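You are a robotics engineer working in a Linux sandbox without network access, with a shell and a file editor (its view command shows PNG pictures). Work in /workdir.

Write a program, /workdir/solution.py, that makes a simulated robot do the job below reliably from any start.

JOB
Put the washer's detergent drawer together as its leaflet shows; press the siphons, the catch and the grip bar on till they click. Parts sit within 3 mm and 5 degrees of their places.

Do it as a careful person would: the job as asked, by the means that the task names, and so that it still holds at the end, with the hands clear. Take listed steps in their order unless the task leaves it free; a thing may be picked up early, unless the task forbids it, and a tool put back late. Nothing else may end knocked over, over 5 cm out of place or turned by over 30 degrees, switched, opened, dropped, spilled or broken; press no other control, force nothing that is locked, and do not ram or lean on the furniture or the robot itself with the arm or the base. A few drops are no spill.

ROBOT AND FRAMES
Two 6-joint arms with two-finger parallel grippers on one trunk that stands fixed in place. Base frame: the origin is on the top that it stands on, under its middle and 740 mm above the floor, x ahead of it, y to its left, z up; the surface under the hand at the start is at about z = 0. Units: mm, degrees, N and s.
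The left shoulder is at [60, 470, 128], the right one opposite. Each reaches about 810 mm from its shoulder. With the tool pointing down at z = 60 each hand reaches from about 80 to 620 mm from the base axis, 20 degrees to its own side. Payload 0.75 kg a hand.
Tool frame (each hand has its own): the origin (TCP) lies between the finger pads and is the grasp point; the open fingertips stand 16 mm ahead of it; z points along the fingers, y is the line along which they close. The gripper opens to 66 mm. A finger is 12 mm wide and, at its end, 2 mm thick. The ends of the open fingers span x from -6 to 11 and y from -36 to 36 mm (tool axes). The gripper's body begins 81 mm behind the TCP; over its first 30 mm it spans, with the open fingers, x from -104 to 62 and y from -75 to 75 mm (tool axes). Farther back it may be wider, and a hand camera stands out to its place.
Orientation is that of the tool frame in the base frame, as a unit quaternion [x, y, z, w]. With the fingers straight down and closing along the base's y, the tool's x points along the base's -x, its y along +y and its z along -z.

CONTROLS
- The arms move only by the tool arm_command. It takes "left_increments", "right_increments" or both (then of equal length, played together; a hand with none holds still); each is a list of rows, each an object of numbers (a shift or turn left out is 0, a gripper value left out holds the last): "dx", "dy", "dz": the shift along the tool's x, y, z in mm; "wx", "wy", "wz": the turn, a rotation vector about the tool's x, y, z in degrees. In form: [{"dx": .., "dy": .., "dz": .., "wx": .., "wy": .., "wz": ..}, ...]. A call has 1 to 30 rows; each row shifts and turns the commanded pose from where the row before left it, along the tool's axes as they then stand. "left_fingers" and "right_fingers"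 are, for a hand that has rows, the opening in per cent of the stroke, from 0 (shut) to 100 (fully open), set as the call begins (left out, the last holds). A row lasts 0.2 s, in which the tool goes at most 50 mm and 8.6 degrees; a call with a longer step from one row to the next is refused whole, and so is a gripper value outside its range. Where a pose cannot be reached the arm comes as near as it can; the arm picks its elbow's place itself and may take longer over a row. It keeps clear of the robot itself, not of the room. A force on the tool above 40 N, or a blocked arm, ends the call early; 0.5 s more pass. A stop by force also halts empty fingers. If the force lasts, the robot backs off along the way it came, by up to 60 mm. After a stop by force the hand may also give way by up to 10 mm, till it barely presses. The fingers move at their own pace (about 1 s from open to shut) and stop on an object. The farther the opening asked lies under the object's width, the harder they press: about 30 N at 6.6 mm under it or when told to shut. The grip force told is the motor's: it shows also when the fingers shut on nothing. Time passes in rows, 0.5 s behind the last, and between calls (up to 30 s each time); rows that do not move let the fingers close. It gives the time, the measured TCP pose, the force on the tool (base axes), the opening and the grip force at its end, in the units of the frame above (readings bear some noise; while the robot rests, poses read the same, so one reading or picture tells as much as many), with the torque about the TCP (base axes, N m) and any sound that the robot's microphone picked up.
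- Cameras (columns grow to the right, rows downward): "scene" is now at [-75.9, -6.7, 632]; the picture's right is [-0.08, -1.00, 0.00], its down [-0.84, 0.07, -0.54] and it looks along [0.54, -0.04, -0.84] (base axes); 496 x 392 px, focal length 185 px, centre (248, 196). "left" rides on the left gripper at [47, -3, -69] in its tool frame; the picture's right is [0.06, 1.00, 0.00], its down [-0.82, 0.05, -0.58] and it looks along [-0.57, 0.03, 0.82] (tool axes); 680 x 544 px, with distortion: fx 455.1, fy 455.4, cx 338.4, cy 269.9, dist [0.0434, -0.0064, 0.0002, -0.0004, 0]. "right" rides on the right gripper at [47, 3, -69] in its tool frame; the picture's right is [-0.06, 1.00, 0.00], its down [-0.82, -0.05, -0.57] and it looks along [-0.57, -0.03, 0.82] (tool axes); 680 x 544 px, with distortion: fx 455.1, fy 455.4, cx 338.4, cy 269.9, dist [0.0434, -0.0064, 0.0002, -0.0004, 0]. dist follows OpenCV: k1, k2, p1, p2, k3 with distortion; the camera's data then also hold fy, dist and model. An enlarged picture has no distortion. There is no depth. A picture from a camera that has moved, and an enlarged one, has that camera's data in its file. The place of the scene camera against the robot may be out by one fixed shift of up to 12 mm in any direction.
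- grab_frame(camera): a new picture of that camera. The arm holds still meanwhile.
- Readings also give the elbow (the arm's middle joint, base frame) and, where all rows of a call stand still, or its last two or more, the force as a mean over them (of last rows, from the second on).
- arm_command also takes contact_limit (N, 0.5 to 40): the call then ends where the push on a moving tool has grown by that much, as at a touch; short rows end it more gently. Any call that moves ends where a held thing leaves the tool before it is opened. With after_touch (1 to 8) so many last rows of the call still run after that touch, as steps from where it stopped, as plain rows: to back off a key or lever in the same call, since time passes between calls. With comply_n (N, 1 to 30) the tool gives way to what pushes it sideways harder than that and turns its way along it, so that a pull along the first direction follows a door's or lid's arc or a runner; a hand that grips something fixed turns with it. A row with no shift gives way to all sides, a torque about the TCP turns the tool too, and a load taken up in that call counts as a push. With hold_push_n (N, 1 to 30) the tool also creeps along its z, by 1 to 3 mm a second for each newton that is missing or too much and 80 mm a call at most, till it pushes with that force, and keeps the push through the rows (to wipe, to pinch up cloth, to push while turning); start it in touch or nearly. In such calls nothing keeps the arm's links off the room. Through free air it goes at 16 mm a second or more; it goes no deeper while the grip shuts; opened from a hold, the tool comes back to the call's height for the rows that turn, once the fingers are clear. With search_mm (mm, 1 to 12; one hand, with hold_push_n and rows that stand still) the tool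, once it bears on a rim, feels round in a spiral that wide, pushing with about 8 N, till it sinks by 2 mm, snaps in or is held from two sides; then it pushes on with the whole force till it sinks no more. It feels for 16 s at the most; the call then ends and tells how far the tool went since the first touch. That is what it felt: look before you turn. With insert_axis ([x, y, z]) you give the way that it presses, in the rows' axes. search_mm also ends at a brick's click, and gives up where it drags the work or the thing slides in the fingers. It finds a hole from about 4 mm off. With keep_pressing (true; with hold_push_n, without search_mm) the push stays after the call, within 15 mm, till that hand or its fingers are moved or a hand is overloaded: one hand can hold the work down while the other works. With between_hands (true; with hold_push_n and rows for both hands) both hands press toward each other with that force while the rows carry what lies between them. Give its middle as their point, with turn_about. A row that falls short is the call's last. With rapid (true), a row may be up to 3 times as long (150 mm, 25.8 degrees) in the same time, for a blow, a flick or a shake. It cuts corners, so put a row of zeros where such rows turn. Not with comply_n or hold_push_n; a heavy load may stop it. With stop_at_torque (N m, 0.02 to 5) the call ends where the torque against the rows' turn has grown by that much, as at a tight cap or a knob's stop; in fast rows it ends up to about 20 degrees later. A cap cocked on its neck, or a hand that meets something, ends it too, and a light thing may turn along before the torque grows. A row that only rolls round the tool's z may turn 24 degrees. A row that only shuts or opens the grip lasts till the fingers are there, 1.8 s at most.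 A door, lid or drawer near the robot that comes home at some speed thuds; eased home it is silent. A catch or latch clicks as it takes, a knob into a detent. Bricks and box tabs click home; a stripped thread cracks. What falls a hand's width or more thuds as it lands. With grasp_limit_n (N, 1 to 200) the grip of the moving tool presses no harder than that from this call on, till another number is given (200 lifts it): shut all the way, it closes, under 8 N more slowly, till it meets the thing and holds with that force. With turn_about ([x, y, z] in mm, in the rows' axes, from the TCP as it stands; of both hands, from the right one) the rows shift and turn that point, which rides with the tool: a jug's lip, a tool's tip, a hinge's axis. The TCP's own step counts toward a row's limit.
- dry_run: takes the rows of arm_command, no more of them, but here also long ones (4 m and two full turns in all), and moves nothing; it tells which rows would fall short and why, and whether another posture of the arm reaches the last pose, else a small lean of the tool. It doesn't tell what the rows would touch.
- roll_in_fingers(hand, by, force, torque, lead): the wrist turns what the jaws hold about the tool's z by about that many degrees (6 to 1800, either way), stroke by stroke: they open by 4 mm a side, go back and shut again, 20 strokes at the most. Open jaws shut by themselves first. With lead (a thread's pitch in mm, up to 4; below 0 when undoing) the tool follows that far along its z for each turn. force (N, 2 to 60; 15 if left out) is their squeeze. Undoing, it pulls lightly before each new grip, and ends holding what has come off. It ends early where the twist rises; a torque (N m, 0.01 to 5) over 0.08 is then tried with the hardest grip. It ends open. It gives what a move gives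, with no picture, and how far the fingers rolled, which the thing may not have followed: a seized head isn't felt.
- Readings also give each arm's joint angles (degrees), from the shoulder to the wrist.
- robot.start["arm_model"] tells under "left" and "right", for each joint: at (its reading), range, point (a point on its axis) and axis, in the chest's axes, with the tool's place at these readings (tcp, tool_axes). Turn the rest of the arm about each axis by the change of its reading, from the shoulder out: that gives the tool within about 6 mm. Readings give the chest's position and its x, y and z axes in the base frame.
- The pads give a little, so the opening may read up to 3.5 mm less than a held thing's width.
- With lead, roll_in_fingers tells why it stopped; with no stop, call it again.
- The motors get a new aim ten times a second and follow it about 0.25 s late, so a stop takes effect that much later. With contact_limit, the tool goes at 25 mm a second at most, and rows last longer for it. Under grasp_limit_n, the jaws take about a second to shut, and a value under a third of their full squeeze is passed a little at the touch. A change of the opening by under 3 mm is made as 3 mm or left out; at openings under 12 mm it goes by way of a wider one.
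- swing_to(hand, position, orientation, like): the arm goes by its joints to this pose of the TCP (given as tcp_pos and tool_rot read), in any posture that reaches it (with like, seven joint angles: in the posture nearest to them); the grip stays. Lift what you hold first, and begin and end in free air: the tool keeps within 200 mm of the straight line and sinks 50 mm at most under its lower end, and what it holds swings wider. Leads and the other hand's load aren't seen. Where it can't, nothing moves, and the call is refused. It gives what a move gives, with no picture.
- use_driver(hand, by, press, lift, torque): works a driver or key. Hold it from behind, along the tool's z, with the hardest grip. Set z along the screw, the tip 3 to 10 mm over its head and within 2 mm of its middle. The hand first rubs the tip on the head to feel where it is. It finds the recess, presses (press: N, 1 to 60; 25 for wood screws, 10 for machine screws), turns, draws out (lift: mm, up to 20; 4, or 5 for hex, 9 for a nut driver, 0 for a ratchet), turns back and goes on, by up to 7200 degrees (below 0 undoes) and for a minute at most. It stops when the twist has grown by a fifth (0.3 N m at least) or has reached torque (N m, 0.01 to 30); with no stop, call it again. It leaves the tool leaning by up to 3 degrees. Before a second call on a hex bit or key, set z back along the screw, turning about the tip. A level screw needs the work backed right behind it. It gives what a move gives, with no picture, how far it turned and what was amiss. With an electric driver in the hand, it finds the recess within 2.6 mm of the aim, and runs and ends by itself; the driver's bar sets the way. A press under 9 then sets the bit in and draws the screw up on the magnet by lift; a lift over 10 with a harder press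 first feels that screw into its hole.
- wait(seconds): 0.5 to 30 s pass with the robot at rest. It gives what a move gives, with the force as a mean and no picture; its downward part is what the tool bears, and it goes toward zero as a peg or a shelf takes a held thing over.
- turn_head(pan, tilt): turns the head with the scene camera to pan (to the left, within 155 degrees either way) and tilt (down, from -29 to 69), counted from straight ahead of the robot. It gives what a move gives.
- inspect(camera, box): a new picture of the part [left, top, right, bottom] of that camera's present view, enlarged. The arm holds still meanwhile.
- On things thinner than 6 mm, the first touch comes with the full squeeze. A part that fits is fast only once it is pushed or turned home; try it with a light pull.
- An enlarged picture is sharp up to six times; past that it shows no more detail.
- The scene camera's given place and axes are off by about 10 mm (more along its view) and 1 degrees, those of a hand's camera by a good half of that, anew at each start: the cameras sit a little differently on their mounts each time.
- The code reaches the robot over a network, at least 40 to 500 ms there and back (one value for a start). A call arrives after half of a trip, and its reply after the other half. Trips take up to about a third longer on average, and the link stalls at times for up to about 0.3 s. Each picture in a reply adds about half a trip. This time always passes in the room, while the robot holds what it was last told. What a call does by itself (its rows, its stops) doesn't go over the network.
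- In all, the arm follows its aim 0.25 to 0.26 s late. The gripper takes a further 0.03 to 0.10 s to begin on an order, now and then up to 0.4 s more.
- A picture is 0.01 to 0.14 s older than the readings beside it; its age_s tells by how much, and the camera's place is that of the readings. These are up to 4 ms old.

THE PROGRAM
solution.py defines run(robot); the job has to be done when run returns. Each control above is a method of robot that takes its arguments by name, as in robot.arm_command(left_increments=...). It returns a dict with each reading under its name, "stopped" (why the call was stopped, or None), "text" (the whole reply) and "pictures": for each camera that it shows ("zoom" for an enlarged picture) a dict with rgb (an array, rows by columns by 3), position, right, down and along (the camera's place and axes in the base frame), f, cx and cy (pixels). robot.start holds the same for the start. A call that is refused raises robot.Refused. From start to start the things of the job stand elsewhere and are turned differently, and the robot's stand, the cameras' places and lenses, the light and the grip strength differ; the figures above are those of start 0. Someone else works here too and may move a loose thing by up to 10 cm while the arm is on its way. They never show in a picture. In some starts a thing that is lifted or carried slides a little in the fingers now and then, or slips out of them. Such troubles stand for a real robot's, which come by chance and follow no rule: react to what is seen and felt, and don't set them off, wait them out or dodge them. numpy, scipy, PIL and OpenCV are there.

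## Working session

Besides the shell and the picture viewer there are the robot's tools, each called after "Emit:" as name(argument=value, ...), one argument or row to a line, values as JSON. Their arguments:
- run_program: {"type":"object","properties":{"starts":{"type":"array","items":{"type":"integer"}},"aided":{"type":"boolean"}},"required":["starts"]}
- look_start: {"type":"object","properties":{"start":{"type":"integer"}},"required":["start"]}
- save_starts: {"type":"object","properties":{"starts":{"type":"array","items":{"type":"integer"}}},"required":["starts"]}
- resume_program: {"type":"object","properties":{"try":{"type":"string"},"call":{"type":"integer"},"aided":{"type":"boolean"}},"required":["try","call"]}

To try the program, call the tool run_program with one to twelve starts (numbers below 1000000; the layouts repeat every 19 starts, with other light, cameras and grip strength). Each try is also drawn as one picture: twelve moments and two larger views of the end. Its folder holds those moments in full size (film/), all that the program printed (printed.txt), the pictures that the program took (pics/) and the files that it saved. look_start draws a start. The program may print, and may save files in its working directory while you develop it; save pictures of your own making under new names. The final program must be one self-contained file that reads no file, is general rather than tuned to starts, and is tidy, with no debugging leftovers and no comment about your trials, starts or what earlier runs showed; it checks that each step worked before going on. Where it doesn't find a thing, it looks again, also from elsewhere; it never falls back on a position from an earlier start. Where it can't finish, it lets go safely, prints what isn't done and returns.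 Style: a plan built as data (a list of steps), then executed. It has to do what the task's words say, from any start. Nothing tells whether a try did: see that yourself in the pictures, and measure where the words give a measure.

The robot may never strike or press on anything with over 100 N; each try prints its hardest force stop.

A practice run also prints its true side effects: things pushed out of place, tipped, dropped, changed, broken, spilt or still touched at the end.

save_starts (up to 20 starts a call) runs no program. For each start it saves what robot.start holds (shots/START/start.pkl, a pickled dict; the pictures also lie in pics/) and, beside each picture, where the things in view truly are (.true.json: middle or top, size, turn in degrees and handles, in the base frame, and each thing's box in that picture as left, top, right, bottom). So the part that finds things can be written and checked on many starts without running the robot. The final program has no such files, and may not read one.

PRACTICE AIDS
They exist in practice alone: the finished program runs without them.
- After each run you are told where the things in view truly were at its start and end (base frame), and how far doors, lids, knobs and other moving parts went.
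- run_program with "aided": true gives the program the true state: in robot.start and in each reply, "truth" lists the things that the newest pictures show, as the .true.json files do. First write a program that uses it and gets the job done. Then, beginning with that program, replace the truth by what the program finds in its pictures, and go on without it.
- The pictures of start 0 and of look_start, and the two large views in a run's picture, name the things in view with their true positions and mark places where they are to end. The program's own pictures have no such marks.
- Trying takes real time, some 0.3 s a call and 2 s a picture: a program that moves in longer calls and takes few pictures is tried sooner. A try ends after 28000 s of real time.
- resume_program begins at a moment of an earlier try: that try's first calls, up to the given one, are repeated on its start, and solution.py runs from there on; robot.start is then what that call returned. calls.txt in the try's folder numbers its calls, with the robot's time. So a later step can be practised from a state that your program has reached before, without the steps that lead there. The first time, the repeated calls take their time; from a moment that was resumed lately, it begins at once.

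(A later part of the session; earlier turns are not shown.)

```bash
cd /workdir; cat dev/d_arm.py dev/e_arm.py
```

```text
# ---------------------------------------------------------------- the robot's build

JOINT_LOW = np.array([-170.0, -99, 7, -170, 13, -170])
JOINT_HIGH = np.array([170.0, 66, 173, 170, 121, 170])
UPPER_ARM, FOREARM, HAND, CROOK = float(np.hypot(300, 60)), 300.0, 200.0, float(np.degrees(np.arctan2(60, 300)))
SIDES = {"left": -1, "right": 1}
TIP = np.array([3.0, 0.0, 16.0])


def finger_corners(gap, side):
    """The eight corners of a finger in the tool frame: its tip first, then its root."""
    inner = gap / 2 + 0.15
    tip = [(x, y, z) for x, z in ((-1.95, 16.25), (7.95, 15.75)) for y in (inner, inner + 1.4)]
    root = [(x, y, -44) for x in (-22.1, 21.7) for y in (inner + 5.5, inner + 24.9)]
    return np.array(tip + root) * [1, side, 1]


def block(x, y, z):
    return np.array(list(itertools.product(x, y, z)), float)


def hand_pieces(gap):
    """The hand as convex pieces in the tool frame: the fingers, their roots, rail, motor, bracket, camera."""
    pieces = [finger_corners(gap, side) for side in (-1, 1)]
    pieces += [block((-25, 25), (side * (gap / 2 + 5.5), side * (gap / 2 + 27)), (-82, -44)) for side in (-1, 1)]
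    pieces += [block((-30, 30), (-75, 75), (-112, -81)), block((-32, 32), (-30, 30), (-225, -112))]
    for outline_, half in ((((-103, -90), (-118, -122), (-79, -140), (-30, -135), (-30, -112), (-62, -105)), 24),
                           (((52, -70), (63, -87), (49, -97), (30, -92), (38, -79)), 12)):
        pieces.append(np.array([(x, y, z) for x, z in outline_ for y in (-half, half)], float))
    return pieces


def shoulder(hand):
    return np.array([60.0, -470.0 * SIDES[hand], 128.0])


def links(hand, joints):
    """The tool's pose, and a point on each joint's axis and its direction."""
    side = SIDES[hand]
    base = rot_z(side * joints[0])
    forearm = base @ rot_y(joints[1] + joints[2])
    rolled = forearm @ rot_z(side * joints[3])
    tool = rolled @ rot_y(joints[4]) @ rot_z(side * joints[5])
    elbow = shoulder(hand) + UPPER_ARM * (base @ rot_y(joints[1] + CROOK))[:, 2]
    wrist = elbow + FOREARM * forearm[:, 2]
    points = np.array([shoulder(hand), shoulder(hand), elbow, wrist, wrist, wrist])
    axes = np.array([side * UP, base[:, 1], base[:, 1], side * forearm[:, 2], rolled[:, 1], side * tool[:, 2]])
    return frame(wrist + HAND * tool[:, 2], tool), points, axes


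def forward(hand, joints):
    return links(hand, joints)[0]


def jacobian(hand, joints, point=None):
    """Shift of a point on the tool (mm) and turn (degrees) for a degree of each joint."""
    pose, points, axes = links(hand, joints)
    point = pose[:3, 3] if point is None else point
    return np.r_[np.radians(np.cross(axes, point - points)).T, axes.T]


def inverse(hand, poses):
    """For a pose or an array of them: the joint angles with the elbow up, and the reach left to spare."""
    side = SIDES[hand]
    x, y, z = np.moveaxis(poses[..., :3, 3] - HAND * poses[..., :3, 2] - shoulder(hand), -1, 0)
    span = np.sqrt(x ** 2 + y ** 2 + z ** 2)
    spare, span = UPPER_ARM + FOREARM - span, np.clip(span, 20, UPPER_ARM + FOREARM - 0.01)
    heading, lean = np.arctan2(y, x), np.arctan2(np.hypot(x, y), z)
    upper = lean - np.arccos((UPPER_ARM ** 2 + span ** 2 - FOREARM ** 2) / (2 * UPPER_ARM * span))
    lower = lean + np.arccos((FOREARM ** 2 + span ** 2 - UPPER_ARM ** 2) / (2 * FOREARM * span))
    east, north, up = np.moveaxis(poses[..., :3, :3], (-2, -1), (0, 1))
    out, across = np.cos(heading) * east + np.sin(heading) * north, np.cos(heading) * north - np.sin(heading) * east
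    under, along = np.cos(lower) * out - np.sin(lower) * up, np.sin(lower) * out + np.cos(lower) * up
    joints = [side * heading, upper, lower - upper, side * np.arctan2(across[2], under[2]),
              np.arccos(np.clip(along[2], -1, 1)), side * np.arctan2(along[1], -along[0])]
    return np.degrees(np.stack(joints, -1)) + [0, -CROOK, CROOK, 0, 0, 0], spare


def tool_pose(reply, hand):
    return frame(reply[hand + "_tcp_pos"], Rotation.from_quat(reply[hand + "_tool_rot"]).as_matrix())


def camera_pose(picture):
    left, _, right = np.linalg.svd(np.stack([picture["right"], picture["down"], picture["along"]], 1))
    return frame(picture["position"], left @ right)



def finger_outline(gap):
    """The edges of both fingers that stand out in the hand's own camera."""
    fingers = [finger_corners(gap, side) for side in SIGNS]
    edges = [line(corners[a], corners[b]) for corners in fingers for a, b in ((0, 4), (0, 2), (3, 7))]
    return Shape([box(1, 1, (-300, -299))], marks=edges)


def find_mount(pictures, told, gap):
    """The camera's true pose in the tool frame, from the fingers in pictures with different backgrounds."""
    stack = np.array([picture["rgb"] for picture in pictures], np.float32)
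    fingers = Thing("fingers", finger_outline(gap), pose=np.eye(4))
    mean = stack.mean(0) * 110 / stack.mean()
    clear = 150 * ramp(stack.max(0).max(2, keepdims=True) / stack.mean(), 0.6, 0.8) * np.ones(3)
    pose, score = told, 0.0
    for rgb, reaches in ((clear, (60, 50, 40, 30, 20, 14, 10)), (mean, (8, 6, 4, 3))):
        view = View(dict(pictures[0], rgb=rgb), pose, [], np.ones(3))
        score = fit([(view, fingers)], {view: (told, doubt(5, 0.5))}, [], reaches).score(view)
        pose = view.pose
    return pose, score



# ---------------------------------------------------------------- moving an arm

STROKE = 66.0
ROW_KEYS = ("dx", "dy", "dz", "wx", "wy", "wz")
DEAD_BAND = np.array([0.11, 0.85, 0.32, 0.08, 0.14, 0.08])
SAG = np.array([0.0, -1.15, -0.35, 0.0, 0.0, 0.0])
STICKINESS = np.array([0.3, 7.0, 1.2, 0.3, 0.3, 0.1])
STIFFNESS = np.array([1.4, 4.6, 4.3, 0.9, 1.6, 0.35])  # N m a degree
PUSHES = (9, 16, 22, 27, 31, 35, 39)
# How far an arm may differ from its readings: the joints' zeros, the stand's place, the hand's seat.
BUILD_DOUBT = np.r_[1.5, 1.5, 1, 3, 2, 3, 20, 20, 4, 0.7, 0.7, 3, 1.5, 1.5, 1.5, 0.6, 0.6, 0.6]
ARM_SCATTER = doubt(0.9, 0.16)


class Setback(Exception):
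    """Something didn't go as planned; the step is taken up afresh."""


@cache
def hand_cloud(gap):
    """Points over the hand in the tool frame, dense at the fingertips, and the radius each stands for."""
    weights = np.array([(a, b, 40 - a - b) for a in range(41) for b in range(41 - a)]) / 40
    points = np.concatenate([(weights @ piece[ConvexHull(piece).simplices]).reshape(-1, 3)
                             for piece in hand_pieces(gap)])
    size = np.select([points[:, 2] > 0, points[:, 2] > -44], [2.0, 4.5], 14.0)
    keep = np.unique(np.c_[np.floor(points / size[:, None]), size], axis=0, return_index=True)[1]
    return points[keep], 0.6 * (size[keep] - 1.5)


class Arm:
    """One arm. It learns from its camera how its true pose differs from its readings."""

    def __init__(self, robot, hand):
        self.robot, self.hand, self.mate = robot, hand, None
        self.lens = robot.start["pictures"][hand]
        self.told_mount = inv(tool_pose(robot.start, hand)) @ camera_pose(self.lens)
        self.mount, self.stand, self.balance = self.told_mount, np.eye(4), np.ones(3)
        self.errors, self.covariance, self.fixes = np.zeros(18), np.diag(BUILD_DOUBT ** 2), []
        self.load = self.grip = self.held_gap = None
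        self.clicked = False
        self.read(robot.start)
        self.aim, self.lag = self.joints, SAG
        self.home = inverse(hand, frame([260, -420 * SIDES[hand], 260], rot_y(180)))[0]

    def read(self, reply):
        self.joints = np.delete(np.array(reply[self.hand + "_joint angles"], float), 2)
        self.joints = self.joints_at(tool_pose(reply, self.hand))
        self.gap = float(reply[self.hand + "_finger_gap"])
        self.clicked |= any(word in str(reply.get("heard")) for word in ("snap", "click"))
        if self.load:
            self.load.pose = self.tool() @ self.grip

    def joints_at(self, told):
        """The joint angles, near the present ones, at which the tool reads this pose."""
        joints = self.joints
        for _ in range(2):
            rates = jacobian(self.hand, joints)
            miss = twist_between(forward(self.hand, joints), told)
            joints = joints + np.linalg.solve(rates.T @ rates + 1e-3 * np.eye(6), rates.T @ miss)
        return joints

    def build(self, errors):
        """The stand's pose in the world, the joints' zeros and the tool's pose on the wrist."""
        return nudged(self.stand, errors[6:12]), errors[:6], frame(errors[12:15], rot(errors[15:]))

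    def tool(self, joints=None, errors=None):
        stand, zeros, seat = self.build(self.errors if errors is None else errors)
        return stand @ forward(self.hand, (self.joints if joints is None else joints) + zeros) @ seat

    def reach(self, poses, spare):
        """The joint angles for an array of tool poses, and which of these the arm can take with ease."""
        stand, zeros, seat = self.build(self.errors)
        joints, left = inverse(self.hand, inv(stand) @ poses @ inv(seat))
        joints = joints - zeros
        return joints, ((joints > JOINT_LOW) & (joints < JOINT_HIGH)).all(-1) & (left >= spare)

    def solve(self, pose, spare=15):
        joints, able = self.reach(pose, spare)
        return joints if able else None

    def cloud(self, joints, gap):
        """World points over the hand and the links, and the radius each stands for."""
        stand, zeros, _ = self.build(self.errors)
        points, radii = hand_cloud(round(gap))
        bones = links(self.hand, joints + zeros)[1][1:4]
        bones = np.concatenate([np.linspace(start, end, 10) for start, end in zip(bones, bones[1:])])
        return np.r_[apply(self.tool(joints), points), apply(stand, bones)], np.r_[radii, [48] * len(bones)]

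    def hulls(self):
        """The hand and the links as convex pieces in the world."""
        stand, zeros, _ = self.build(self.errors)
        bones = apply(stand, links(self.hand, self.joints + zeros)[1][1:4])
        cube = block(*[(-32, 32)] * 3)
        return [apply(self.tool(), piece) for piece in hand_pieces(self.gap)] + [
            np.r_[start + cube, end + cube] for start, end in zip(bones, bones[1:])]

    def sensitivity(self, joints):
        """How the camera's pose changes with each of the errors."""
        camera = self.tool(joints) @ self.mount
        return np.stack([twist_between(camera, self.tool(joints, self.errors + step) @ self.mount) / 0.1
                         for step in 0.1 * np.eye(18)], 1)

    def camera_doubt(self, joints):
        rates = self.sensitivity(joints)
        return rates @ self.covariance @ rates.T + ARM_SCATTER

    def learn(self, joints, camera, covariance):
        """Takes in that the camera was seen to stand there, and refits the errors to all such fixes."""
        self.fixes.append((joints, camera, np.linalg.inv(covariance + ARM_SCATTER), self.sensitivity(joints)))
        for _ in range(3):
            matrix = np.diag(BUILD_DOUBT ** -2)
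            vector = -matrix @ self.errors
            for joints, camera, weight, rates in self.fixes:
                miss = twist_between(self.tool(joints) @ self.mount, camera)
                weight = weight / (1 + miss @ weight @ miss / 30) if len(self.fixes) > 2 else weight
                matrix = matrix + rates.T @ weight @ rates
                vector = vector + rates.T @ weight @ miss
            self.errors = self.errors + np.linalg.solve(matrix, vector)
        self.covariance = np.linalg.inv(matrix)

    def send(self, aims, **options):
        """Commands these joint angles, one to a row, and returns the last reply."""
        rows = []
        while len(rows) < len(aims):
            step = inv(forward(self.hand, ([self.aim] + aims)[len(rows)])) @ forward(self.hand, aims[len(rows)])
            if norm(step[:3, 3]) > 48 or norm(rotvec(step)) > 8.3:
                aims.insert(len(rows), (([self.aim] + aims)[len(rows)] + aims[len(rows)]) / 2)
            else:
                rows.append(dict(zip(ROW_KEYS, map(float, [*step[:3, 3], *rotvec(step)]))))
        for first in range(0, len(rows), 30):
            reply = self.robot.arm_command(**{self.hand + "_increments": rows[first:first + 30]}, **options)
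            for arm in (self, self.mate):
                arm.read(reply)
            if reply["stopped"]:
                self.resume()
                return reply
        self.aim = aims[-1]
        return reply

    def play(self, aims, **options):
        reply = self.send(aims + aims[-1:] * min(2, -len(aims) % 30), **options)
        if self.load and self.gap < 0.4 * self.held_gap:
            part, self.load = self.load, None
            raise Setback(f"the {part.name} has slipped out of the fingers")
        if reply["stopped"]:
            raise Setback(f"the {self.hand} arm was {reply['stopped']}")
        return reply

    def follow(self, path, trust=0.45):
        """Goes along a path of joint angles, aiming far enough ahead to overcome the joints' friction."""
        aims, slack, last = [], np.zeros(6), self.joints
        for joints in path:
            slack, last = np.clip(slack + (joints - last) / 0.3, -1, 1), joints
            aims.append(joints + self.lag + DEAD_BAND * slack)
        self.play(aims)
        self.lag = self.lag + trust * np.clip(path[-1] - self.joints, -1.5, 1.5)

    def travel(self, goal):
        """Goes straight by its joints, gently at both ends."""
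        start = self.joints
        poses = [forward(self.hand, joints) for joints in np.linspace(start, goal, 7)]
        steps = np.array([twist_between(*pair) for pair in zip(poses, poses[1:])])
        rows = np.maximum(np.linalg.norm(steps[:, :3], axis=1) / 30, np.linalg.norm(steps[:, 3:], axis=1) / 5.3).sum()
        rows *= 1.3 if self.load else 1.0
        stops = np.linspace(start, goal, 2 + int(rows / 26))
        for first, last in zip(stops, stops[1:]):
            self.follow([first + share * (last - first) for share in eased(rows / (len(stops) - 1) + 1)], trust=0.3)

    def line(self, goal, pace):
        """The joint angles along a straight way of the tool, about `pace` mm to a row."""
        start = self.tool()
        twist = twist_between(start, goal)
        path = [self.solve(blend(start, goal, share), 2)
                for share in eased(max(norm(twist[:3]), 4 * norm(twist[3:])) / pace)]
        if any(joints is None for joints in path):
            raise Setback(f"the way is out of the {self.hand} arm's reach")
        return path

    def glide(self, goal, pace=10.0, trust=0.3):
        self.follow(self.line(goal, pace), trust=trust)

    def fine_step(self, points, shifts):
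        """The small change of the joints that shifts these points of the tool so, sparing the sticky joints."""
        stand, zeros, _ = self.build(self.errors)
        tool = self.tool()
        rates = [jacobian(self.hand, self.joints + zeros, point) for point in apply(inv(stand) @ tool, points)]
        rows = np.concatenate([stand[:3, :3] @ rate[:3] * [[1], [1], [0.6]] for rate in rates]) / np.sqrt(len(points))
        wanted = (shifts * np.array([1, 1, 0.6]) + 0 * points).ravel() / np.sqrt(len(points))
        matrix = rows.T @ rows + 0.2 * rates[0][3:].T @ rates[0][3:] + np.diag(STICKINESS ** 2)
        return np.linalg.solve(matrix, rows.T @ wanted)

    def settle(self, goal, points, across=0.8, down=2.0, tries=4):
        """Corrects the pose in free air till these points of the tool are that near their places."""
        for _ in range(tries):
            miss = apply(goal, points) - apply(self.tool(), points)
            aside, turn = np.linalg.norm(miss[:, :2], axis=1).max(), norm(rotvec(inv(goal) @ self.tool()))
            if aside > 3 or np.abs(miss[:, 2]).max() > 4 or turn > 1.2:
                self.glide(goal)
            elif aside > across or np.abs(miss[:, 2]).max() > down:
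                self.follow([self.joints + self.fine_step(points, miss)])
            else:
                break

    def wiggle(self, aside, onward, points, sway):
        """Moves the aim by one small motion of the tool at once and by another one evenly, while these
        points of the tool sway by the given x and y, a pair to a row."""
        tool = self.tool()
        here, start, end = self.reach(np.array([tool, aside @ tool, onward @ aside @ tool]), 0)[0]
        sway = sway @ np.array([self.fine_step(points, shift) for shift in (X, Y)])
        return self.play([self.aim + (start - here) * min(1, row / 3) + (end - start) * row / len(sway) + step
                          for row, step in enumerate(sway, 1)])

    def press(self, point):
        """Aims ever farther past a point of the tool, so that the soft joints press it straight down,
        till there is a click; then lets up."""
        start, last = self.aim, 0
        per_newton = -np.degrees(jacobian(self.hand, self.joints, apply(inv(self.stand), point))[2]) / 1000 / STIFFNESS
        for push in PUSHES:
            heard = self.clicked
            reply = self.send([start + per_newton * force for force in np.linspace(last, push, 5)[[1, 2, 3, 4, 4, 4]]])
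            note("push", n=push, force=reply[self.hand + "_wrist_force"], at=self.load.middle, gap=self.gap)
            if reply["stopped"]:
                return
            last = push
            if heard or self.clicked and push > 20 or norm(reply[self.hand + "_wrist_force"]) > 36:
                break
        self.play([start + per_newton * force for force in np.linspace(last, 0, 7)])

    def relax(self):
        """Takes the aim back to where the arm stands, so that it neither presses nor springs."""
        self.follow([self.joints], 0)

    def resume(self):
        """Gives the arm an absolute aim where it stands, so that further steps start from a known pose."""
        self.aim, aim = self.joints, self.joints + self.lag
        pose = forward(self.hand, aim)
        with suppress(self.robot.Refused):
            self.read(self.robot.swing_to(
                hand=self.hand, position=pose[:3, 3].tolist(), like=np.insert(aim, 2, 0).tolist(),
                orientation=Rotation.from_matrix(pose[:3, :3]).as_quat().tolist()))
            self.aim = aim

    def set_gap(self, gap, rows=6):
        self.send([self.aim] * rows, **{self.hand + "_fingers": float(np.clip(100 * gap / STROKE, 0, 100))})


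def eased(count):
    """Shares of a way, from row to row, with a gentle start and end."""
    shares = np.linspace(0, 1, int(np.ceil(max(count, 0.5))) + 1)[1:]
    return shares ** 2 * (3 - 2 * shares)


def swaying(radius, rows, turns=(3.1, 4.2)):
    """Shifts along x and y, from row to row, that sweep a small square and die down."""
    row = np.arange(1, rows + 1)[:, None]
    return radius * np.minimum(np.minimum(row / 2, (rows - row) / 3), 1) * np.sin(2 * np.pi * row * turns / 26)
```

```bash
cd /workdir; cat dev/f_parts.py
```

```text
# ---------------------------------------------------------------- the parts and how to find them

# A grasp with this penalty or more is too weak to fit a part by; it only serves to set the part down anew.
REGRASP_ONLY = 5.0


@dataclass(eq=False)
class Part(Thing):
    """A part to be fitted. `ups` are the directions in it that can point up while it rests, `stands` those
    with which it may be set down, `turns` the turns about its z that leave it alike, and `grasps` the
    ways to hold it: the tool's pose in it, the width held and a penalty."""
    ups: list = field(default_factory=list)
    stands: list = field(default_factory=list)
    turns: tuple = (0, 180)
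    grasps: list = field(default_factory=list)
    sightings: list = field(default_factory=list)
    score: float = 0.0
    on_body: np.ndarray = None
    clicked: bool = False

    def lose(self):
        self.pose, self.score, self.sightings = None, 0.0, []


def pinches(point, closing, width, leans, aheads=(6,), penalty=0.0, unleaned=-UP):
    """Grasps round a point that lies `ahead` of the TCP, the fingers leaning about the closing axis."""
    grasps = []
    for lean, flip, ahead in itertools.product(leans, SIGNS, aheads):
        along = rot(closing * lean) @ unleaned
        axes = np.stack([np.cross(closing * flip, along), closing * flip, along], 1)
        grasps.append((frame(point - axes @ [TIP[0], 0, ahead], axes), width, penalty + 0.25 * (ahead - aheads[0])))
    return grasps


def leaning(angle):
    return rot_y(angle) @ UP


def make_parts():
    gentle, steep = range(-40, 41, 10), range(-60, 61, 10)
    parts = [Part("long divider", long_divider_shape(), "grey", ups=[UP, X, -X], turns=(0,),
                  grasps=pinches([0, 0, 38], X, 3, gentle))]
    for name, colour in (("liquid flap", "yellow"), ("short divider", "grey")):
        parts.append(Part(name, plate_shape(), colour, ups=[UP, Y],
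                          grasps=pinches([0, 0, 52], Y, 3, steep) + pinches([0, 0, 56], X, 24, steep, (10,), 4)))
    for use, colour, length in (("softener", "blue", 80), ("bleach", "green", 60)):
        parts.append(Part(use + " cup", cup_shape(length), colour, ups=[UP, X, -UP], stands=[UP, X],
                          grasps=pinches([0, length / 2 - 1.5, 51], Y, 3, steep)))
        parts.append(Part(use + " siphon", siphon_shape(), colour, ups=[leaning(80), leaning(110), UP, -UP],
                          stands=[leaning(80)], turns=tuple(range(0, 360, 15)),
                          grasps=pinches([0, 0, 46], Y, 16, range(0, 101, 10), (10, 13))
                          + pinches([0, 0, 22], Y, 17, range(70, 181, 22), (9,), 1)))
    parts.append(Part("release catch", catch_shape(), "orange", ups=[X, Y, UP, -UP], stands=[X, Y, UP],
                      grasps=pinches([0, 0, 18.6], Y, 32, range(0, 101, 10), (8, 11, 14, 17))
                      + pinches([0, 0, 18.6], X, 18, range(0, 101, 10), (8, 11), 0.5)
                      + pinches([0, 0, 16], Y, 32, range(120, 181, 15), (10, 13), 1)
                      + pinches([0, 0, 6], Y, 23, range(90, 181, 15), (11, 14), 1)
                      + pinches([0, 0, 12], UP, 24, range(0, 151, 30), (11, 14, 17), 1.5, X)))
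    grasps, face_up = pinches([0, 0, 60], Y, 14, gentle, (10, 12)), unit(Y - 0.19 * UP)
    for side in SIGNS:
        grasps += pinches([47.25 * side, -13.7, 33], X, 9.5, (45, 60, 75, 90), (11, 13), REGRASP_ONLY)
        for way in SIGNS:
            grasps += pinches([30 * side, -1.2 * way, 72.5], X, 6, way * np.array([40, 50, 62, 75]), (13,), REGRASP_ONLY + 1)
    parts.append(Part("front panel", panel_shape(), "white", ups=[UP, -Y, face_up, Y], stands=[UP, -Y, face_up],
                      turns=(0,), grasps=grasps))
    parts.append(Part("grip bar", bar_shape(), "brown", ups=[UP], stands=[UP], grasps=[
        grasp for x in (0, -14, 14, -28, 28) for grasp in pinches([x, 0, 9.5], Y, 16, gentle, (10, 12, 14), abs(x) / 4.5)]))
    return {part.name: part for part in parts}


def ground_height(points):
    x, y = points[..., 0], points[..., 1]
    on_board = (x > BOARD_X[0]) & (x < BOARD_X[1]) & (y > BOARD_Y[0]) & (y < BOARD_Y[1])
    on_mat = (np.abs(x) < 85) & (y > -150) & (y < 175)
    return np.where(on_mat, MAT_TOP, np.where(on_board, BOARD_TOP, 0.0))


def resting(shape, up, yaw, spot):
    """The pose of a shape that rests with that direction up and its middle over a spot, tilted if one
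    end of it lies on the board's edge."""
    tip = unit(np.cross(up, UP)) if abs(up[2]) < 0.99 else X
    axes = rot_z(yaw) @ rot(tip * angle_between(up, UP))
    point = np.r_[spot[:2], 0] - axes @ shape.middle
    point[2] = ground_height(np.asarray(spot)) - (shape.corners @ axes[2]).min()
    points = apply(frame(point, axes), shape.skin(6))
    depths = ground_height(points) - points[:, 2]
    if depths.max() < 3:
        return frame(point, axes)
    inward = -np.sign(spot[1]) * Y if BOARD_X[0] < spot[0] < BOARD_X[1] else -np.sign(spot[0]) * X
    pivot = min(points[points[:, 2] < points[:, 2].min() + 1], key=lambda foot: foot @ inward)
    slope = min(0.3, (depths / np.maximum((points - pivot) @ inward, 1)).max())
    return nudged(frame(point, axes), np.r_[0, 0, 0, np.degrees(slope) * np.cross(inward, UP)], pivot)


def colour_masks(view, part, known):
    """Where the picture shows the part's colour, and where it can't tell whether the part is there."""
    blind = view.robot_mask() | view.off_table
    for thing in known:
        if thing is not part and thing.colour in (part.colour, "any"):
            blind |= cv2.dilate(view.silhouette(thing.shape, thing.pose), np.ones((7, 7)))
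    mask = (view.tint(part.colour) > 0.5).astype(np.uint8) & (1 - blind)
    return cv2.morphologyEx(mask, cv2.MORPH_OPEN, np.ones((3, 3))), blind


def overlap(view, part, mask, blind):
    """How well the part's silhouette agrees with the patch of its colour, from 0 to 1."""
    own = view.silhouette(part.shape, part.pose)
    whole = own.sum() + 1.0
    around = cv2.dilate(own, np.ones((2 + int(np.sqrt(whole) / 2),) * 2))
    return (own & mask).sum() / max(((own | around & mask) & (1 - blind)).sum(), 0.6 * whole)


def explained(view, part, known):
    """The share of the edges seen inside the part's silhouette that it or a rack accounts for."""
    inner = cv2.erode(view.silhouette(part.shape, part.pose) & (1 - view.robot_mask()), np.ones((7, 7)))
    drawn = np.zeros_like(inner)
    for thing in [part] + [thing for thing in known if thing.name == "board" and part.name in RACKS]:
        pixels = view.project(apply(thing.pose, view.samples(thing, known, 2, 4000)[:, 0]))[0].round().astype(int)
        drawn[np.clip(pixels[:, 1], 0, view.size[1] - 1), np.clip(pixels[:, 0], 0, view.size[0] - 1)] = 1
    seen, slack = view.contrast * inner, 0.02 * inner.sum() + 1
    return ((seen * cv2.dilate(drawn, np.ones((5, 5)))).sum() + slack) / (seen.sum() + slack)


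def guesses(view, part, mask, blind):
    """Resting poses whose silhouettes match a patch of the part's colour, the best first."""
    found, stride = [], 6 if part.shape.radius > 70 else 10
    _, _, stats, centres = cv2.connectedComponentsWithStats(mask)
    for (left, top, width, height, area), centre in zip(stats[1:], centres[1:]):
        spot = view.ground(centre, 25)
        size = view.f * part.shape.radius / norm(spot - view.middle)
        if area < 0.12 * size ** 2 or not all(low < value < high for value, (low, high) in zip(spot, WORK_AREA)):
            continue
        scale, half = 30 / size, 42
        corner = np.array([left, top]) - 1.7 * size
        cut = (int((width + 3.4 * size) * scale), int((height + 3.4 * size) * scale))
        shrink = np.c_[np.eye(2) * scale, (0.5 - corner) * scale - 0.5]
        seen, clear = (cv2.warpAffine(layer.astype(np.float32), shrink, cut) for layer in (mask, 1 - blind))
        for rank, up in enumerate(part.ups):
            for yaw in range(0, 180 if abs(up[2]) > 0.99 and len(part.turns) > 1 else 360, stride):
                level = apply(resting(part.shape, up, yaw, spot), part.shape.middle)[2]
                pose = resting(part.shape, up, yaw, view.ground(centre, level))
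                own = view.silhouette(part.shape, pose, scale, centre - half / scale, (2 * half, 2 * half))
                band = cv2.dilate(own, np.ones((11, 11))) - own
                both, shown, beside = (cv2.matchTemplate(layer, template.astype(np.float32), cv2.TM_CCORR)
                                       for layer, template in ((seen, own), (clear, own), (seen, band)))
                score = both / (np.maximum(shown, 0.7 * own.sum()) + beside + 1)
                cell = np.unravel_index(score.argmax(), score.shape)
                pixel = corner + (np.array(cell[::-1]) + half) / scale
                found.append((score[cell], rank, resting(part.shape, up, yaw, view.ground(pixel, level))))
    return sorted(found, key=lambda guess: 0.02 * guess[1] - guess[0])


def alike(part, first, second, shift, turn):
    """Whether two poses of a part differ by no more than that, its symmetry allowed for."""
    near = norm(apply(first, part.shape.middle) - apply(second, part.shape.middle)) <= shift
    return near and norm(rotvec(inv(first) @ nearest_twin(part, second, first))) <= turn


def nearest_twin(part, pose, like):
    """Of the poses in which the part looks the same as in this one, the one nearest to another."""
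    if len(part.turns) > 2:
        spin = np.cross(like[:3, 2], pose[:3, 2])
        return frame(pose[:3, 3], rot(unit(spin) * angle_between(like[:3, 2], pose[:3, 2])) @ like[:3, :3])
    twins = [pose @ frame(axes=rot_z(turn)) for turn in part.turns]
    return max(twins, key=lambda twin: np.trace(twin[:3, :3].T @ like[:3, :3]))


def refine(views, part, known, covariance, reach=5.0):
    """Fits a part to pictures from up to `reach` mm off. The last picture's camera is the one trusted."""
    priors = {part: (part.pose, covariance), **{view: (view.pose, ARM_SCATTER) for view in views[:-1]}}
    reach = np.clip(reach * views[-1].f / norm(part.middle - views[-1].middle), 6, 20)
    result = fit([(view, part) for view in views], priors, known, (reach, 0.7 * reach, 0.5 * reach, 5, 4, 3, 2.5))
    for view in views[:-1]:
        view.pose = priors[view][0]
    return result


def best_fit(views, part, known, starts, prior):
    """Fits a part to pictures from each of these poses, leaves it in the best one and returns its score."""
    results = []
    for part.pose in starts:
        result = fit([(view, part) for view in views], {part: prior}, known, (10, 8, 6, 4, 3, 2.5))
        results.append((result.score(part), part.pose))
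    score, part.pose = max(results, key=lambda entry: entry[0])
    return score


def judge(views, part, known, masks):
    """Fits a loose part to pictures, from where it is taken to be, and tells how well they bear it out."""
    result = refine(views, part, known, doubt((8, 8, 3), (5, 5, 12)))
    looks = max(0.4 * overlap(view, part, *masks[view]) + 0.2 * explained(view, part, known) for view in views)
    return looks + 0.4 * min(result.score(view) for view in views)


def search(views, part, known, expected=False):
    """Looks for a loose part in the last of these pictures, and where it is expected, and checks each
    find against all of them. Returns the best score and pose."""
    masks = {view: colour_masks(view, part, known) for view in views}
    before, best, tried = part.pose, (0.0, None), []
    for likeness, rank, pose in [(1, 0, before)] * expected + guesses(views[-1], part, *masks[views[-1]]):
        if len(tried) == 10 or likeness < max(0.45, 0.8 * best[0]):
            break
        if expected and best[0] > 0.64 and not alike(part, pose, before, 40, 180):
            continue
        if not any(alike(part, pose, other, 6, 22) for other in tried):
            tried.append(pose)
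            part.pose = pose
            score = judge(views, part, known, masks) - 0.005 * rank
            best = max(best, (score, part.pose), key=lambda entry: entry[0])
    part.pose = before
    return best
```

```bash
cd /workdir; cat dev/g_bench.py
```

```text
# ---------------------------------------------------------------- the bench: what is where, and free ways

# Survey views of the left hand (the right one's are mirrored): target, distance, azimuth, elevation.
BODY_VIEWS = (((-20, 20, 40), 380, -45, 55), ((-20, 20, 40), 330, 0, 60), ((-20, 20, 40), 330, -90, 50),
              ((-20, 60, 40), 300, 30, 70))
AREA_VIEWS = (((50, 330, 10), 400, 55, 60), ((50, 330, 10), 440, 0, 65), ((50, 330, 10), 420, -60, 62),
              ((-170, 100, 10), 400, -70, 70))
SPARE_VIEWS = (((-150, 320, 10), 380, -30, 70), ((150, 400, 10), 380, 10, 60), ((-200, 0, 10), 380, -100, 70),
               ((0, 480, 10), 380, 30, 70), ((110, 100, 10), 330, -20, 60), ((0, 0, 30), 300, -60, 72))
# Changes of the joints that take a hand up, or up and in toward its shoulder.
ESCAPES = np.array([(0, shoulder_, elbow, 0, wrist, 0) for shoulder_, elbow, wrist in (
    (-8, 0, 0), (-16, 0, 0), (-28, 0, 0), (-12, 10, 2), (-24, 16, 8))], float)


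def gaze(target, distance, azimuth, elevation):
    """The pose of a hand's camera that looks at a target with the hand above it."""
    along, right = rot_z(azimuth) @ rot_y(elevation) @ X, rot_z(azimuth) @ Y
    return frame(target - distance * along, np.stack([right, np.cross(along, right), along], 1))


def clearance(points, radii, things, room=40.0):
    """How far these spheres stay from the things, if that is less than `room`."""
    low, high = (points - radii[:, None]).min(0), (points + radii[:, None]).max(0)
    for thing in things:
        corners = apply(thing.pose, thing.shape.bounds.corners)
        if (corners.min(0) - high).max() < room and (low - corners.max(0)).max() < room:
            local = apply(inv(thing.pose), points)
            near = np.maximum(thing.shape.low - local, local - thing.shape.high).max(1) - radii < room
            if near.any():
                room = min(room, (thing.shape.distance(local[near]) - radii[near]).min())
    return room


def intersect(part, pose, other):
    """Whether a part in this pose would take up much the same space as another."""
    return np.mean(other.shape.bounds.distance(apply(inv(other.pose) @ pose, part.shape.skin(10))) < 0) > 0.25


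def insight(view, thing, others):
    """What a picture tells about a thing's pose, as the inverse of a covariance."""
    found = view.samples(thing, others, 12, 300)
    if len(found) < 4:
        return np.zeros((6, 6))
    _, normals, shown = view.normals(thing.pose, found)
    points = apply(thing.pose, found[:, 0])
    gradient = view.gradient(points, normals)[0] * shown[:, None]
    rows = np.c_[gradient, np.radians(np.cross(points - thing.middle, gradient))]
    return rows.T @ rows


def vagueness(part, information):
    """How unsure a part's pose stays with this information, in square millimetres."""
    weights = np.r_[1, 1, 1, [np.radians(part.shape.radius) ** 2] * 3]
    return np.diag(np.linalg.inv(information + np.eye(6))) @ weights


class NoWay(Setback):
    """An arm can't get where it should, and hasn't moved."""


class Bench:
    """The two arms and the things round them. The world frame is the board's."""

    def __init__(self, robot):
        self.robot = robot
        self.arms = left, right = [Arm(robot, hand) for hand in SIDES]
        left.mate, right.mate = right, left
        self.parts = make_parts()
        self.board = Thing("board", board_shape(), pose=np.eye(4))
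        self.body = Part("drawer body", body_shape(), "white", frame([0, 0, MAT_TOP]), score=1.0)
        self.leaflet = Thing("leaflet", Shape([box((-3, 40), (-235, 260), (0, 315))]), "any",
                             frame([162, 0, 0], rot_y(30)))
        self.table = Thing("table", Shape([box(3000, 3000, (-100, 0))]), pose=np.eye(4))
        self.pole = Thing("camera pole", Shape(rods=[rod(45, (0, 700))]))
        self.chance = np.random.default_rng(0)
        self.origin = self.errand = None

    @property
    def things(self):
        return [thing for thing in (self.board, self.body, self.leaflet, *self.parts.values()) if thing.pose is not None]

    def find(self, name):
        return self.parts.get(name, self.body)

    def place_fitted(self):
        """Takes the fitted parts along with the drawer body."""
        for part in self.parts.values():
            if part.on_body is not None:
                part.pose = self.body.pose @ part.on_body

    def nearest_arm(self, point):
        return min(self.arms, key=lambda arm: norm(apply(arm.stand, shoulder(arm.hand)) - point))

    # ---- free ways

    def spheres(self, arm, joints):
        points, radii = arm.cloud(joints, arm.gap)
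        if arm.load:
            skin = apply(arm.tool(joints) @ arm.grip, arm.load.shape.skin(10))
            return np.r_[skin, points], np.r_[[2] * len(skin), radii]
        return points, radii

    def room(self, arm, joints):
        """How far the arm and its load would stay from all things."""
        others = [thing for thing in self.things if thing is not arm.load] + [self.table, self.pole]
        return clearance(*self.spheres(arm, joints), others)

    def apart(self, arm, joints, mate_joints=None):
        """How far the arm and its load would stay from the other arm."""
        clouds = self.spheres(arm, joints), self.spheres(arm.mate, arm.mate.joints if mate_joints is None else mate_joints)
        (own, own_radii), (other, other_radii) = ([np.r_[part[:-20:8], part[-20:]] for part in cloud] for cloud in clouds)
        return (cdist(own, other) - own_radii[:, None] - other_radii).min() - 20

    def route(self, arm, goal):
        """Waypoints to these joint angles that keep clear of things and of the other arm, or None."""
        def margin(joints):
            return min(self.room(arm, joints), self.apart(arm, joints))

        @cache
        def clear(start, end, wanted):
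            start, end = np.array(start), np.array(end)
            length = norm(arm.tool(start)[:3, 3] - arm.tool(end)[:3, 3]) + 2.5 * norm(end - start)
            for share in sorted(np.linspace(0, 1, 2 + int(length / wanted)), key=lambda share: abs(share - 0.5)):
                joints = start + share * (end - start)
                if margin(joints) < min(wanted, *(room - 1 + wanted / 45 * norm(joints - end_) for end_, room in ends)):
                    return False
            return True

        start = arm.joints
        ends = [(place, margin(place)) for place in (start, goal)]
        if ends[1][1] < 2:
            return None
        outs, ins = ([[]] + [[place + escape] for escape in ESCAPES] for place in (start, goal))
        ways = sorted((out + in_ for out in outs for in_ in ins),
                      key=lambda way: np.linalg.norm(np.diff([start, *way, goal], axis=0), axis=1).sum() + 4 * len(way))
        detours = [arm.home] + [(start + goal) / 2 + ESCAPES[1] + self.chance.normal(0, 18, 6) for _ in range(30)]
        ways += [outs[self.chance.integers(1, len(outs))] + [detour] + ins[1] for detour in detours]
        for wanted, way in itertools.product((28, 12), ways):
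            way = [np.clip(joints, JOINT_LOW, JOINT_HIGH) for joints in way]
            if all(clear(tuple(a), tuple(b), wanted) for a, b in zip([start] + way, way + [goal])):
                return way + [goal]
        return None

    def move(self, arm, goal):
        way = self.route(arm, goal)
        if way is None and goal is not arm.home and not arm.mate.load:
            self.park(arm.mate)
            way = self.route(arm, goal)
        if way is None:
            raise NoWay(f"no free way for the {arm.hand} arm")
        for joints in way:
            arm.travel(joints)

    def park(self, arm):
        if norm(arm.joints - arm.home) > 10:
            self.move(arm, arm.home)

    # ---- looking

    def view(self, arm, joints, picture=None):
        """The view of that arm's camera; without a picture it only tells what would be in sight."""
        camera = arm.tool(joints) @ arm.mount
        screens = [Screen(apply(inv(arm.mount), piece), 3) for piece in hand_pieces(arm.gap)[:4]]
        screens += [Screen(apply(inv(camera), piece), 2.5) for piece in arm.mate.hulls()]
        return View(picture or arm.lens, camera, screens, arm.balance)

    def photograph(self, arm, points=None):
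        """A picture of all that the camera sees, or enlarged on these points, and the joints it was taken at."""
        size = np.array(arm.lens["rgb"].shape[1::-1])
        low, high = np.zeros(2), size
        if points is not None:
            pixels = View(arm.lens, arm.tool() @ arm.mount, [], arm.balance).project(points)[0]
            half = size / 2 * np.clip((np.ptp(pixels, axis=0) / size).max() + 0.08, 0.3, 1)
            middle = np.clip((pixels.min(0) + pixels.max(0)) / 2, half, size - half)
            low, high = middle - half, middle + half
        picture = self.robot.inspect(camera=arm.hand, box=[int(side) for side in (*low, *high)])["pictures"]["zoom"]
        return picture, arm.joints_at(camera_pose(picture) @ inv(arm.told_mount))

    def fix(self, arm, picture, joints):
        """Places a picture by the board and the drawer body in it, and lets the arm learn from that."""
        view, landmarks = self.view(arm, joints, picture), [self.board, self.body]
        expected, covariance = view.pose, 2 * arm.camera_doubt(joints)
        best, tries = (0.0, expected), [0] if len(arm.fixes) > 2 else [0, -14, 14, -28, 28]
        for distance in tries:
            view.pose = shifted(expected, expected[:3, 2] * distance)
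            score = place_camera(view, landmarks, self.things, covariance).score(view)
            best = max(best, (score, view.pose), key=lambda entry: entry[0])
            if score > 0.82:
                break
        score, view.pose = best
        if score > (0.55 if len(arm.fixes) > 2 else 0.72):
            result = fit([(view, thing) for thing in landmarks], {view: (view.pose, doubt(20, 5))}, self.things, (4, 3))
            arm.learn(joints, view.pose, result.covariance[view])
        view.pose = best[1] if score > 0.55 else expected
        note("fix", view, landmarks, score=score, off=twist_between(expected, best[1]))
        return view

    def look(self, arm):
        return self.fix(arm, *self.photograph(arm))

    def take_post(self, arm, target, distance, azimuth, elevation):
        """Takes the camera to one of the survey's views; tells whether it could."""
        side = -SIDES[arm.hand]
        for flatter, closer in itertools.product((0, 8, 16), (0, 30, -30, 60)):
            camera = gaze(np.multiply(target, [1, side, 1]), distance - closer, side * azimuth, elevation - flatter)
            joints = arm.solve(camera @ inv(arm.mount))
            if joints is not None and self.room(arm, joints) >= 30:
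                self.move(arm, joints)
                return True
        return False

    def viewpoints(self, arm, target, distances, elevations, mate_ends=()):
        """The joint angles from which the arm's camera can look at a spot, keeping clear of the other arm
        at these angles of its joints."""
        found = []
        for distance, azimuth, elevation in itertools.product(distances, range(0, 360, 20), elevations):
            joints = arm.solve(gaze(target, distance, azimuth, elevation) @ inv(arm.mount))
            if joints is not None and self.room(arm, joints) > 25:
                if all(self.apart(arm, joints, place) > 15 for place in mate_ends):
                    found.append(joints)
        return found

    def insights(self, arm, posts, part):
        """What the camera would tell about the part's pose from each of these places."""
        views = [self.view(arm, joints) for joints in posts]
        for view in views:
            view.screens = view.screens if arm.mate.load else view.screens[:4]
        return [insight(view, part, self.things) for view in views]

    def take_best(self, arm, posts, costs):
        """Goes to the cheapest of these places to which there is a free way."""
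        costs = [cost * (1 + norm(joints - arm.joints) / 600) for joints, cost in zip(posts, costs)]
        for index in np.argsort(costs)[:8]:
            with suppress(NoWay):
                return self.move(arm, posts[index])
        raise NoWay(f"the {arm.hand} camera can't get a good view")

    # ---- finding things

    def set_stand(self, shift):
        """Takes it that the robot's base frame has its origin there."""
        for arm in self.arms:
            arm.stand = self.pole.pose = frame(shift * np.array([1, 1, 0]))

    def place_widely(self, view, landmarks, places, covariance):
        """Places a picture by the landmarks, from several guesses at the camera's shift. Returns the score."""
        best, fitted = (0.0, view.pose), [part for part in self.parts.values() if part.on_body is not None]
        for place in places:
            view.pose = shifted(view.told, np.r_[place, 0])
            score = place_camera(view, landmarks, landmarks + fitted, covariance).score(view)
            best = max(best, (score, view.pose), key=lambda entry: entry[0])
            if score > 0.8:
                break
        score, view.pose = best
        return score

    def get_bearings(self):
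        """Takes the arms aside and finds the board: roughly with the scene camera, then with a hand's."""
        for arm in self.arms:
            arm.resume()
            arm.travel(np.where(np.arange(6) == 0, arm.joints, arm.home))
            arm.travel(arm.home)
        picture = self.robot.grab_frame(camera="scene")["pictures"]["scene"]
        view, landmarks = View(picture, camera_pose(picture), [], np.ones(3)), [self.board, self.body]
        self.place_widely(view, landmarks, itertools.product((-300, -370, -440), (-80, 0, 80)), doubt(35, 1.5))
        pixel, by_size = view.project(self.body.middle)[0], view.middle - view.told[:3, 3]
        view.pose = view.told
        self.set_stand((by_size + self.body.middle - view.ground(pixel, self.body.middle[2])) / 2)
        for arm, post in itertools.product(self.arms, BODY_VIEWS):
            if self.take_post(arm, *post):
                picture, joints = self.photograph(arm)
                view = self.view(arm, joints, picture)
                score = self.place_widely(view, landmarks, itertools.product((0, 55, -55), repeat=2), doubt(25, 4))
                note("bearings", view, [self.board, self.body], score=score, stand=arm.stand[:2, 3], shift=view.middle - view.told[:3, 3])
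                if score > 0.58:
                    return self.set_stand(arm.stand[:3, 3] + view.middle - view.told[:3, 3])
        raise Setback("the drawer body is nowhere to be seen")

    def find_body(self):
        """Finds the drawer body afresh with the camera of a free hand."""
        places = sorted(itertools.product((0, 45, -45, 90, -90), repeat=2), key=norm)[:21]
        for arm, post in itertools.product(self.arms, BODY_VIEWS):
            if not arm.load and self.take_post(arm, *post):
                picture, joints = self.photograph(arm)
                view = self.view(arm, joints, picture)
                self.body.score = self.place_widely(view, [self.body], places, doubt(22, 4))
                note("body", view, [self.body], score=self.body.score, shift=view.middle - view.told[:3, 3])
                if self.body.score > 0.55:
                    seen = view.told @ inv(view.pose) @ self.body.pose
                    self.body.pose = frame([*seen[:2, 3], MAT_TOP], rot_z(rotvec(seen)[2]))
                    return self.place_fitted()
        raise Setback("the drawer body is nowhere to be seen")

    def calibrate(self, arm):
        """Measures the camera's mount, its colour cast and the arm's errors on views of the drawer body."""
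        shots = [self.photograph(arm) for post in BODY_VIEWS if self.take_post(arm, *post)]
        mount, score = find_mount([picture for picture, _ in shots], arm.told_mount, arm.gap)
        arm.mount = mount if score > 0.6 else arm.told_mount
        for picture, joints in shots:
            self.whiten(arm, self.view(arm, joints, picture))
            self.whiten(arm, self.fix(arm, picture, joints))
        if len(arm.fixes) < 3:
            raise Setback(f"the {arm.hand} camera doesn't find the drawer body")

    def whiten(self, arm, view):
        """Sets the camera's white balance by the drawer body."""
        shown = view.silhouette(self.body.shape, self.body.pose) & (1 - view.robot_mask())
        pixels = view.smooth[shown > 0] / view.balance
        pixels = pixels[pixels[:, 2] > np.median(pixels[:, 2])]
        arm.balance = 175 / np.percentile(pixels, 40, axis=0)

    def scan(self, view, parts):
        """Looks for loose parts in a picture, and keeps for each the best find so far."""
        for part in parts:
            score, pose = search([view], part, self.things)
            rivals = [other for other in self.parts.values() if other is not part and other.pose is not None
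                      and pose is not None and intersect(part, pose, other)]
            if score > max(part.score, 0.58, *(other.score for other in rivals)):
                part.pose, part.score, part.sightings = pose, score, [view]
                for other in rivals:
                    other.lose()
        note("scan", view, [p for p in parts if p.pose is not None])
        view.forget()

    def survey(self):
        self.get_bearings()
        for name, (x, y) in RACKS.items():
            self.parts[name].pose, self.parts[name].score = frame([x, y, BOARD_TOP], rot_z(90 if y else 0)), 0.7
        loose = [part for part in self.parts.values() if part.name not in RACKS]
        for arm in self.arms:
            self.calibrate(arm)
            for post in AREA_VIEWS:
                if self.take_post(arm, *post):
                    self.scan(self.look(arm), loose)
            self.park(arm)

    def hunt(self, part, near):
        """Goes through the survey's views and further ones, those next to a spot first, till the part is found."""
        posts = [(arm, post) for arm in self.arms for post in AREA_VIEWS + SPARE_VIEWS]
        posts.sort(key=lambda entry: norm(np.multiply(entry[1][0], [1, -SIDES[entry[0].hand], 1]) - near))
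        for arm, post in posts:
            if part.score < 0.68 and self.take_post(arm, *post):
                self.scan(self.look(arm), [part])
        if part.pose is None:
            raise Setback(f"the {part.name} is nowhere to be seen")

    def locate(self, part):
        """Looks at a loose part from close by till two views agree on its pose."""
        views, near = [], np.zeros(3)
        for _ in range(7):
            if part.pose is None:
                self.hunt(part, near)
            near, arm = part.middle, self.nearest_arm(part.middle)
            distance = max(190, 2.4 * part.shape.radius)
            posts = self.viewpoints(arm, part.middle, (distance, distance + 70), (42, 56, 70))
            known = sum(insight(view, part, self.things) for view in views)
            self.take_best(arm, posts, [vagueness(part, known + more) for more in self.insights(arm, posts, part)])
            views.append(self.look(arm))
            score, pose = search(views, part, self.things, True)
            if score < 0.62 and len(views) > 1:
                views = views[-1:]
                score, pose = search(views, part, self.things, True)
            if pose is not None:
                moved, part.pose = twist_between(part.pose, pose, part.middle), pose
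                note("locate", views[-1], [part], score=score, moved=moved, at=part.middle, tilt=angle_between(pose[:3, 2], UP))
            if score < 0.58:
                views = []
                part.lose()
                continue
            part.pose, part.score, part.sightings = pose, score, views
            if len(views) > 1 and score > 0.66 or len(views) > 2:
                return
        raise Setback(f"the {part.name} can't be made out")
```

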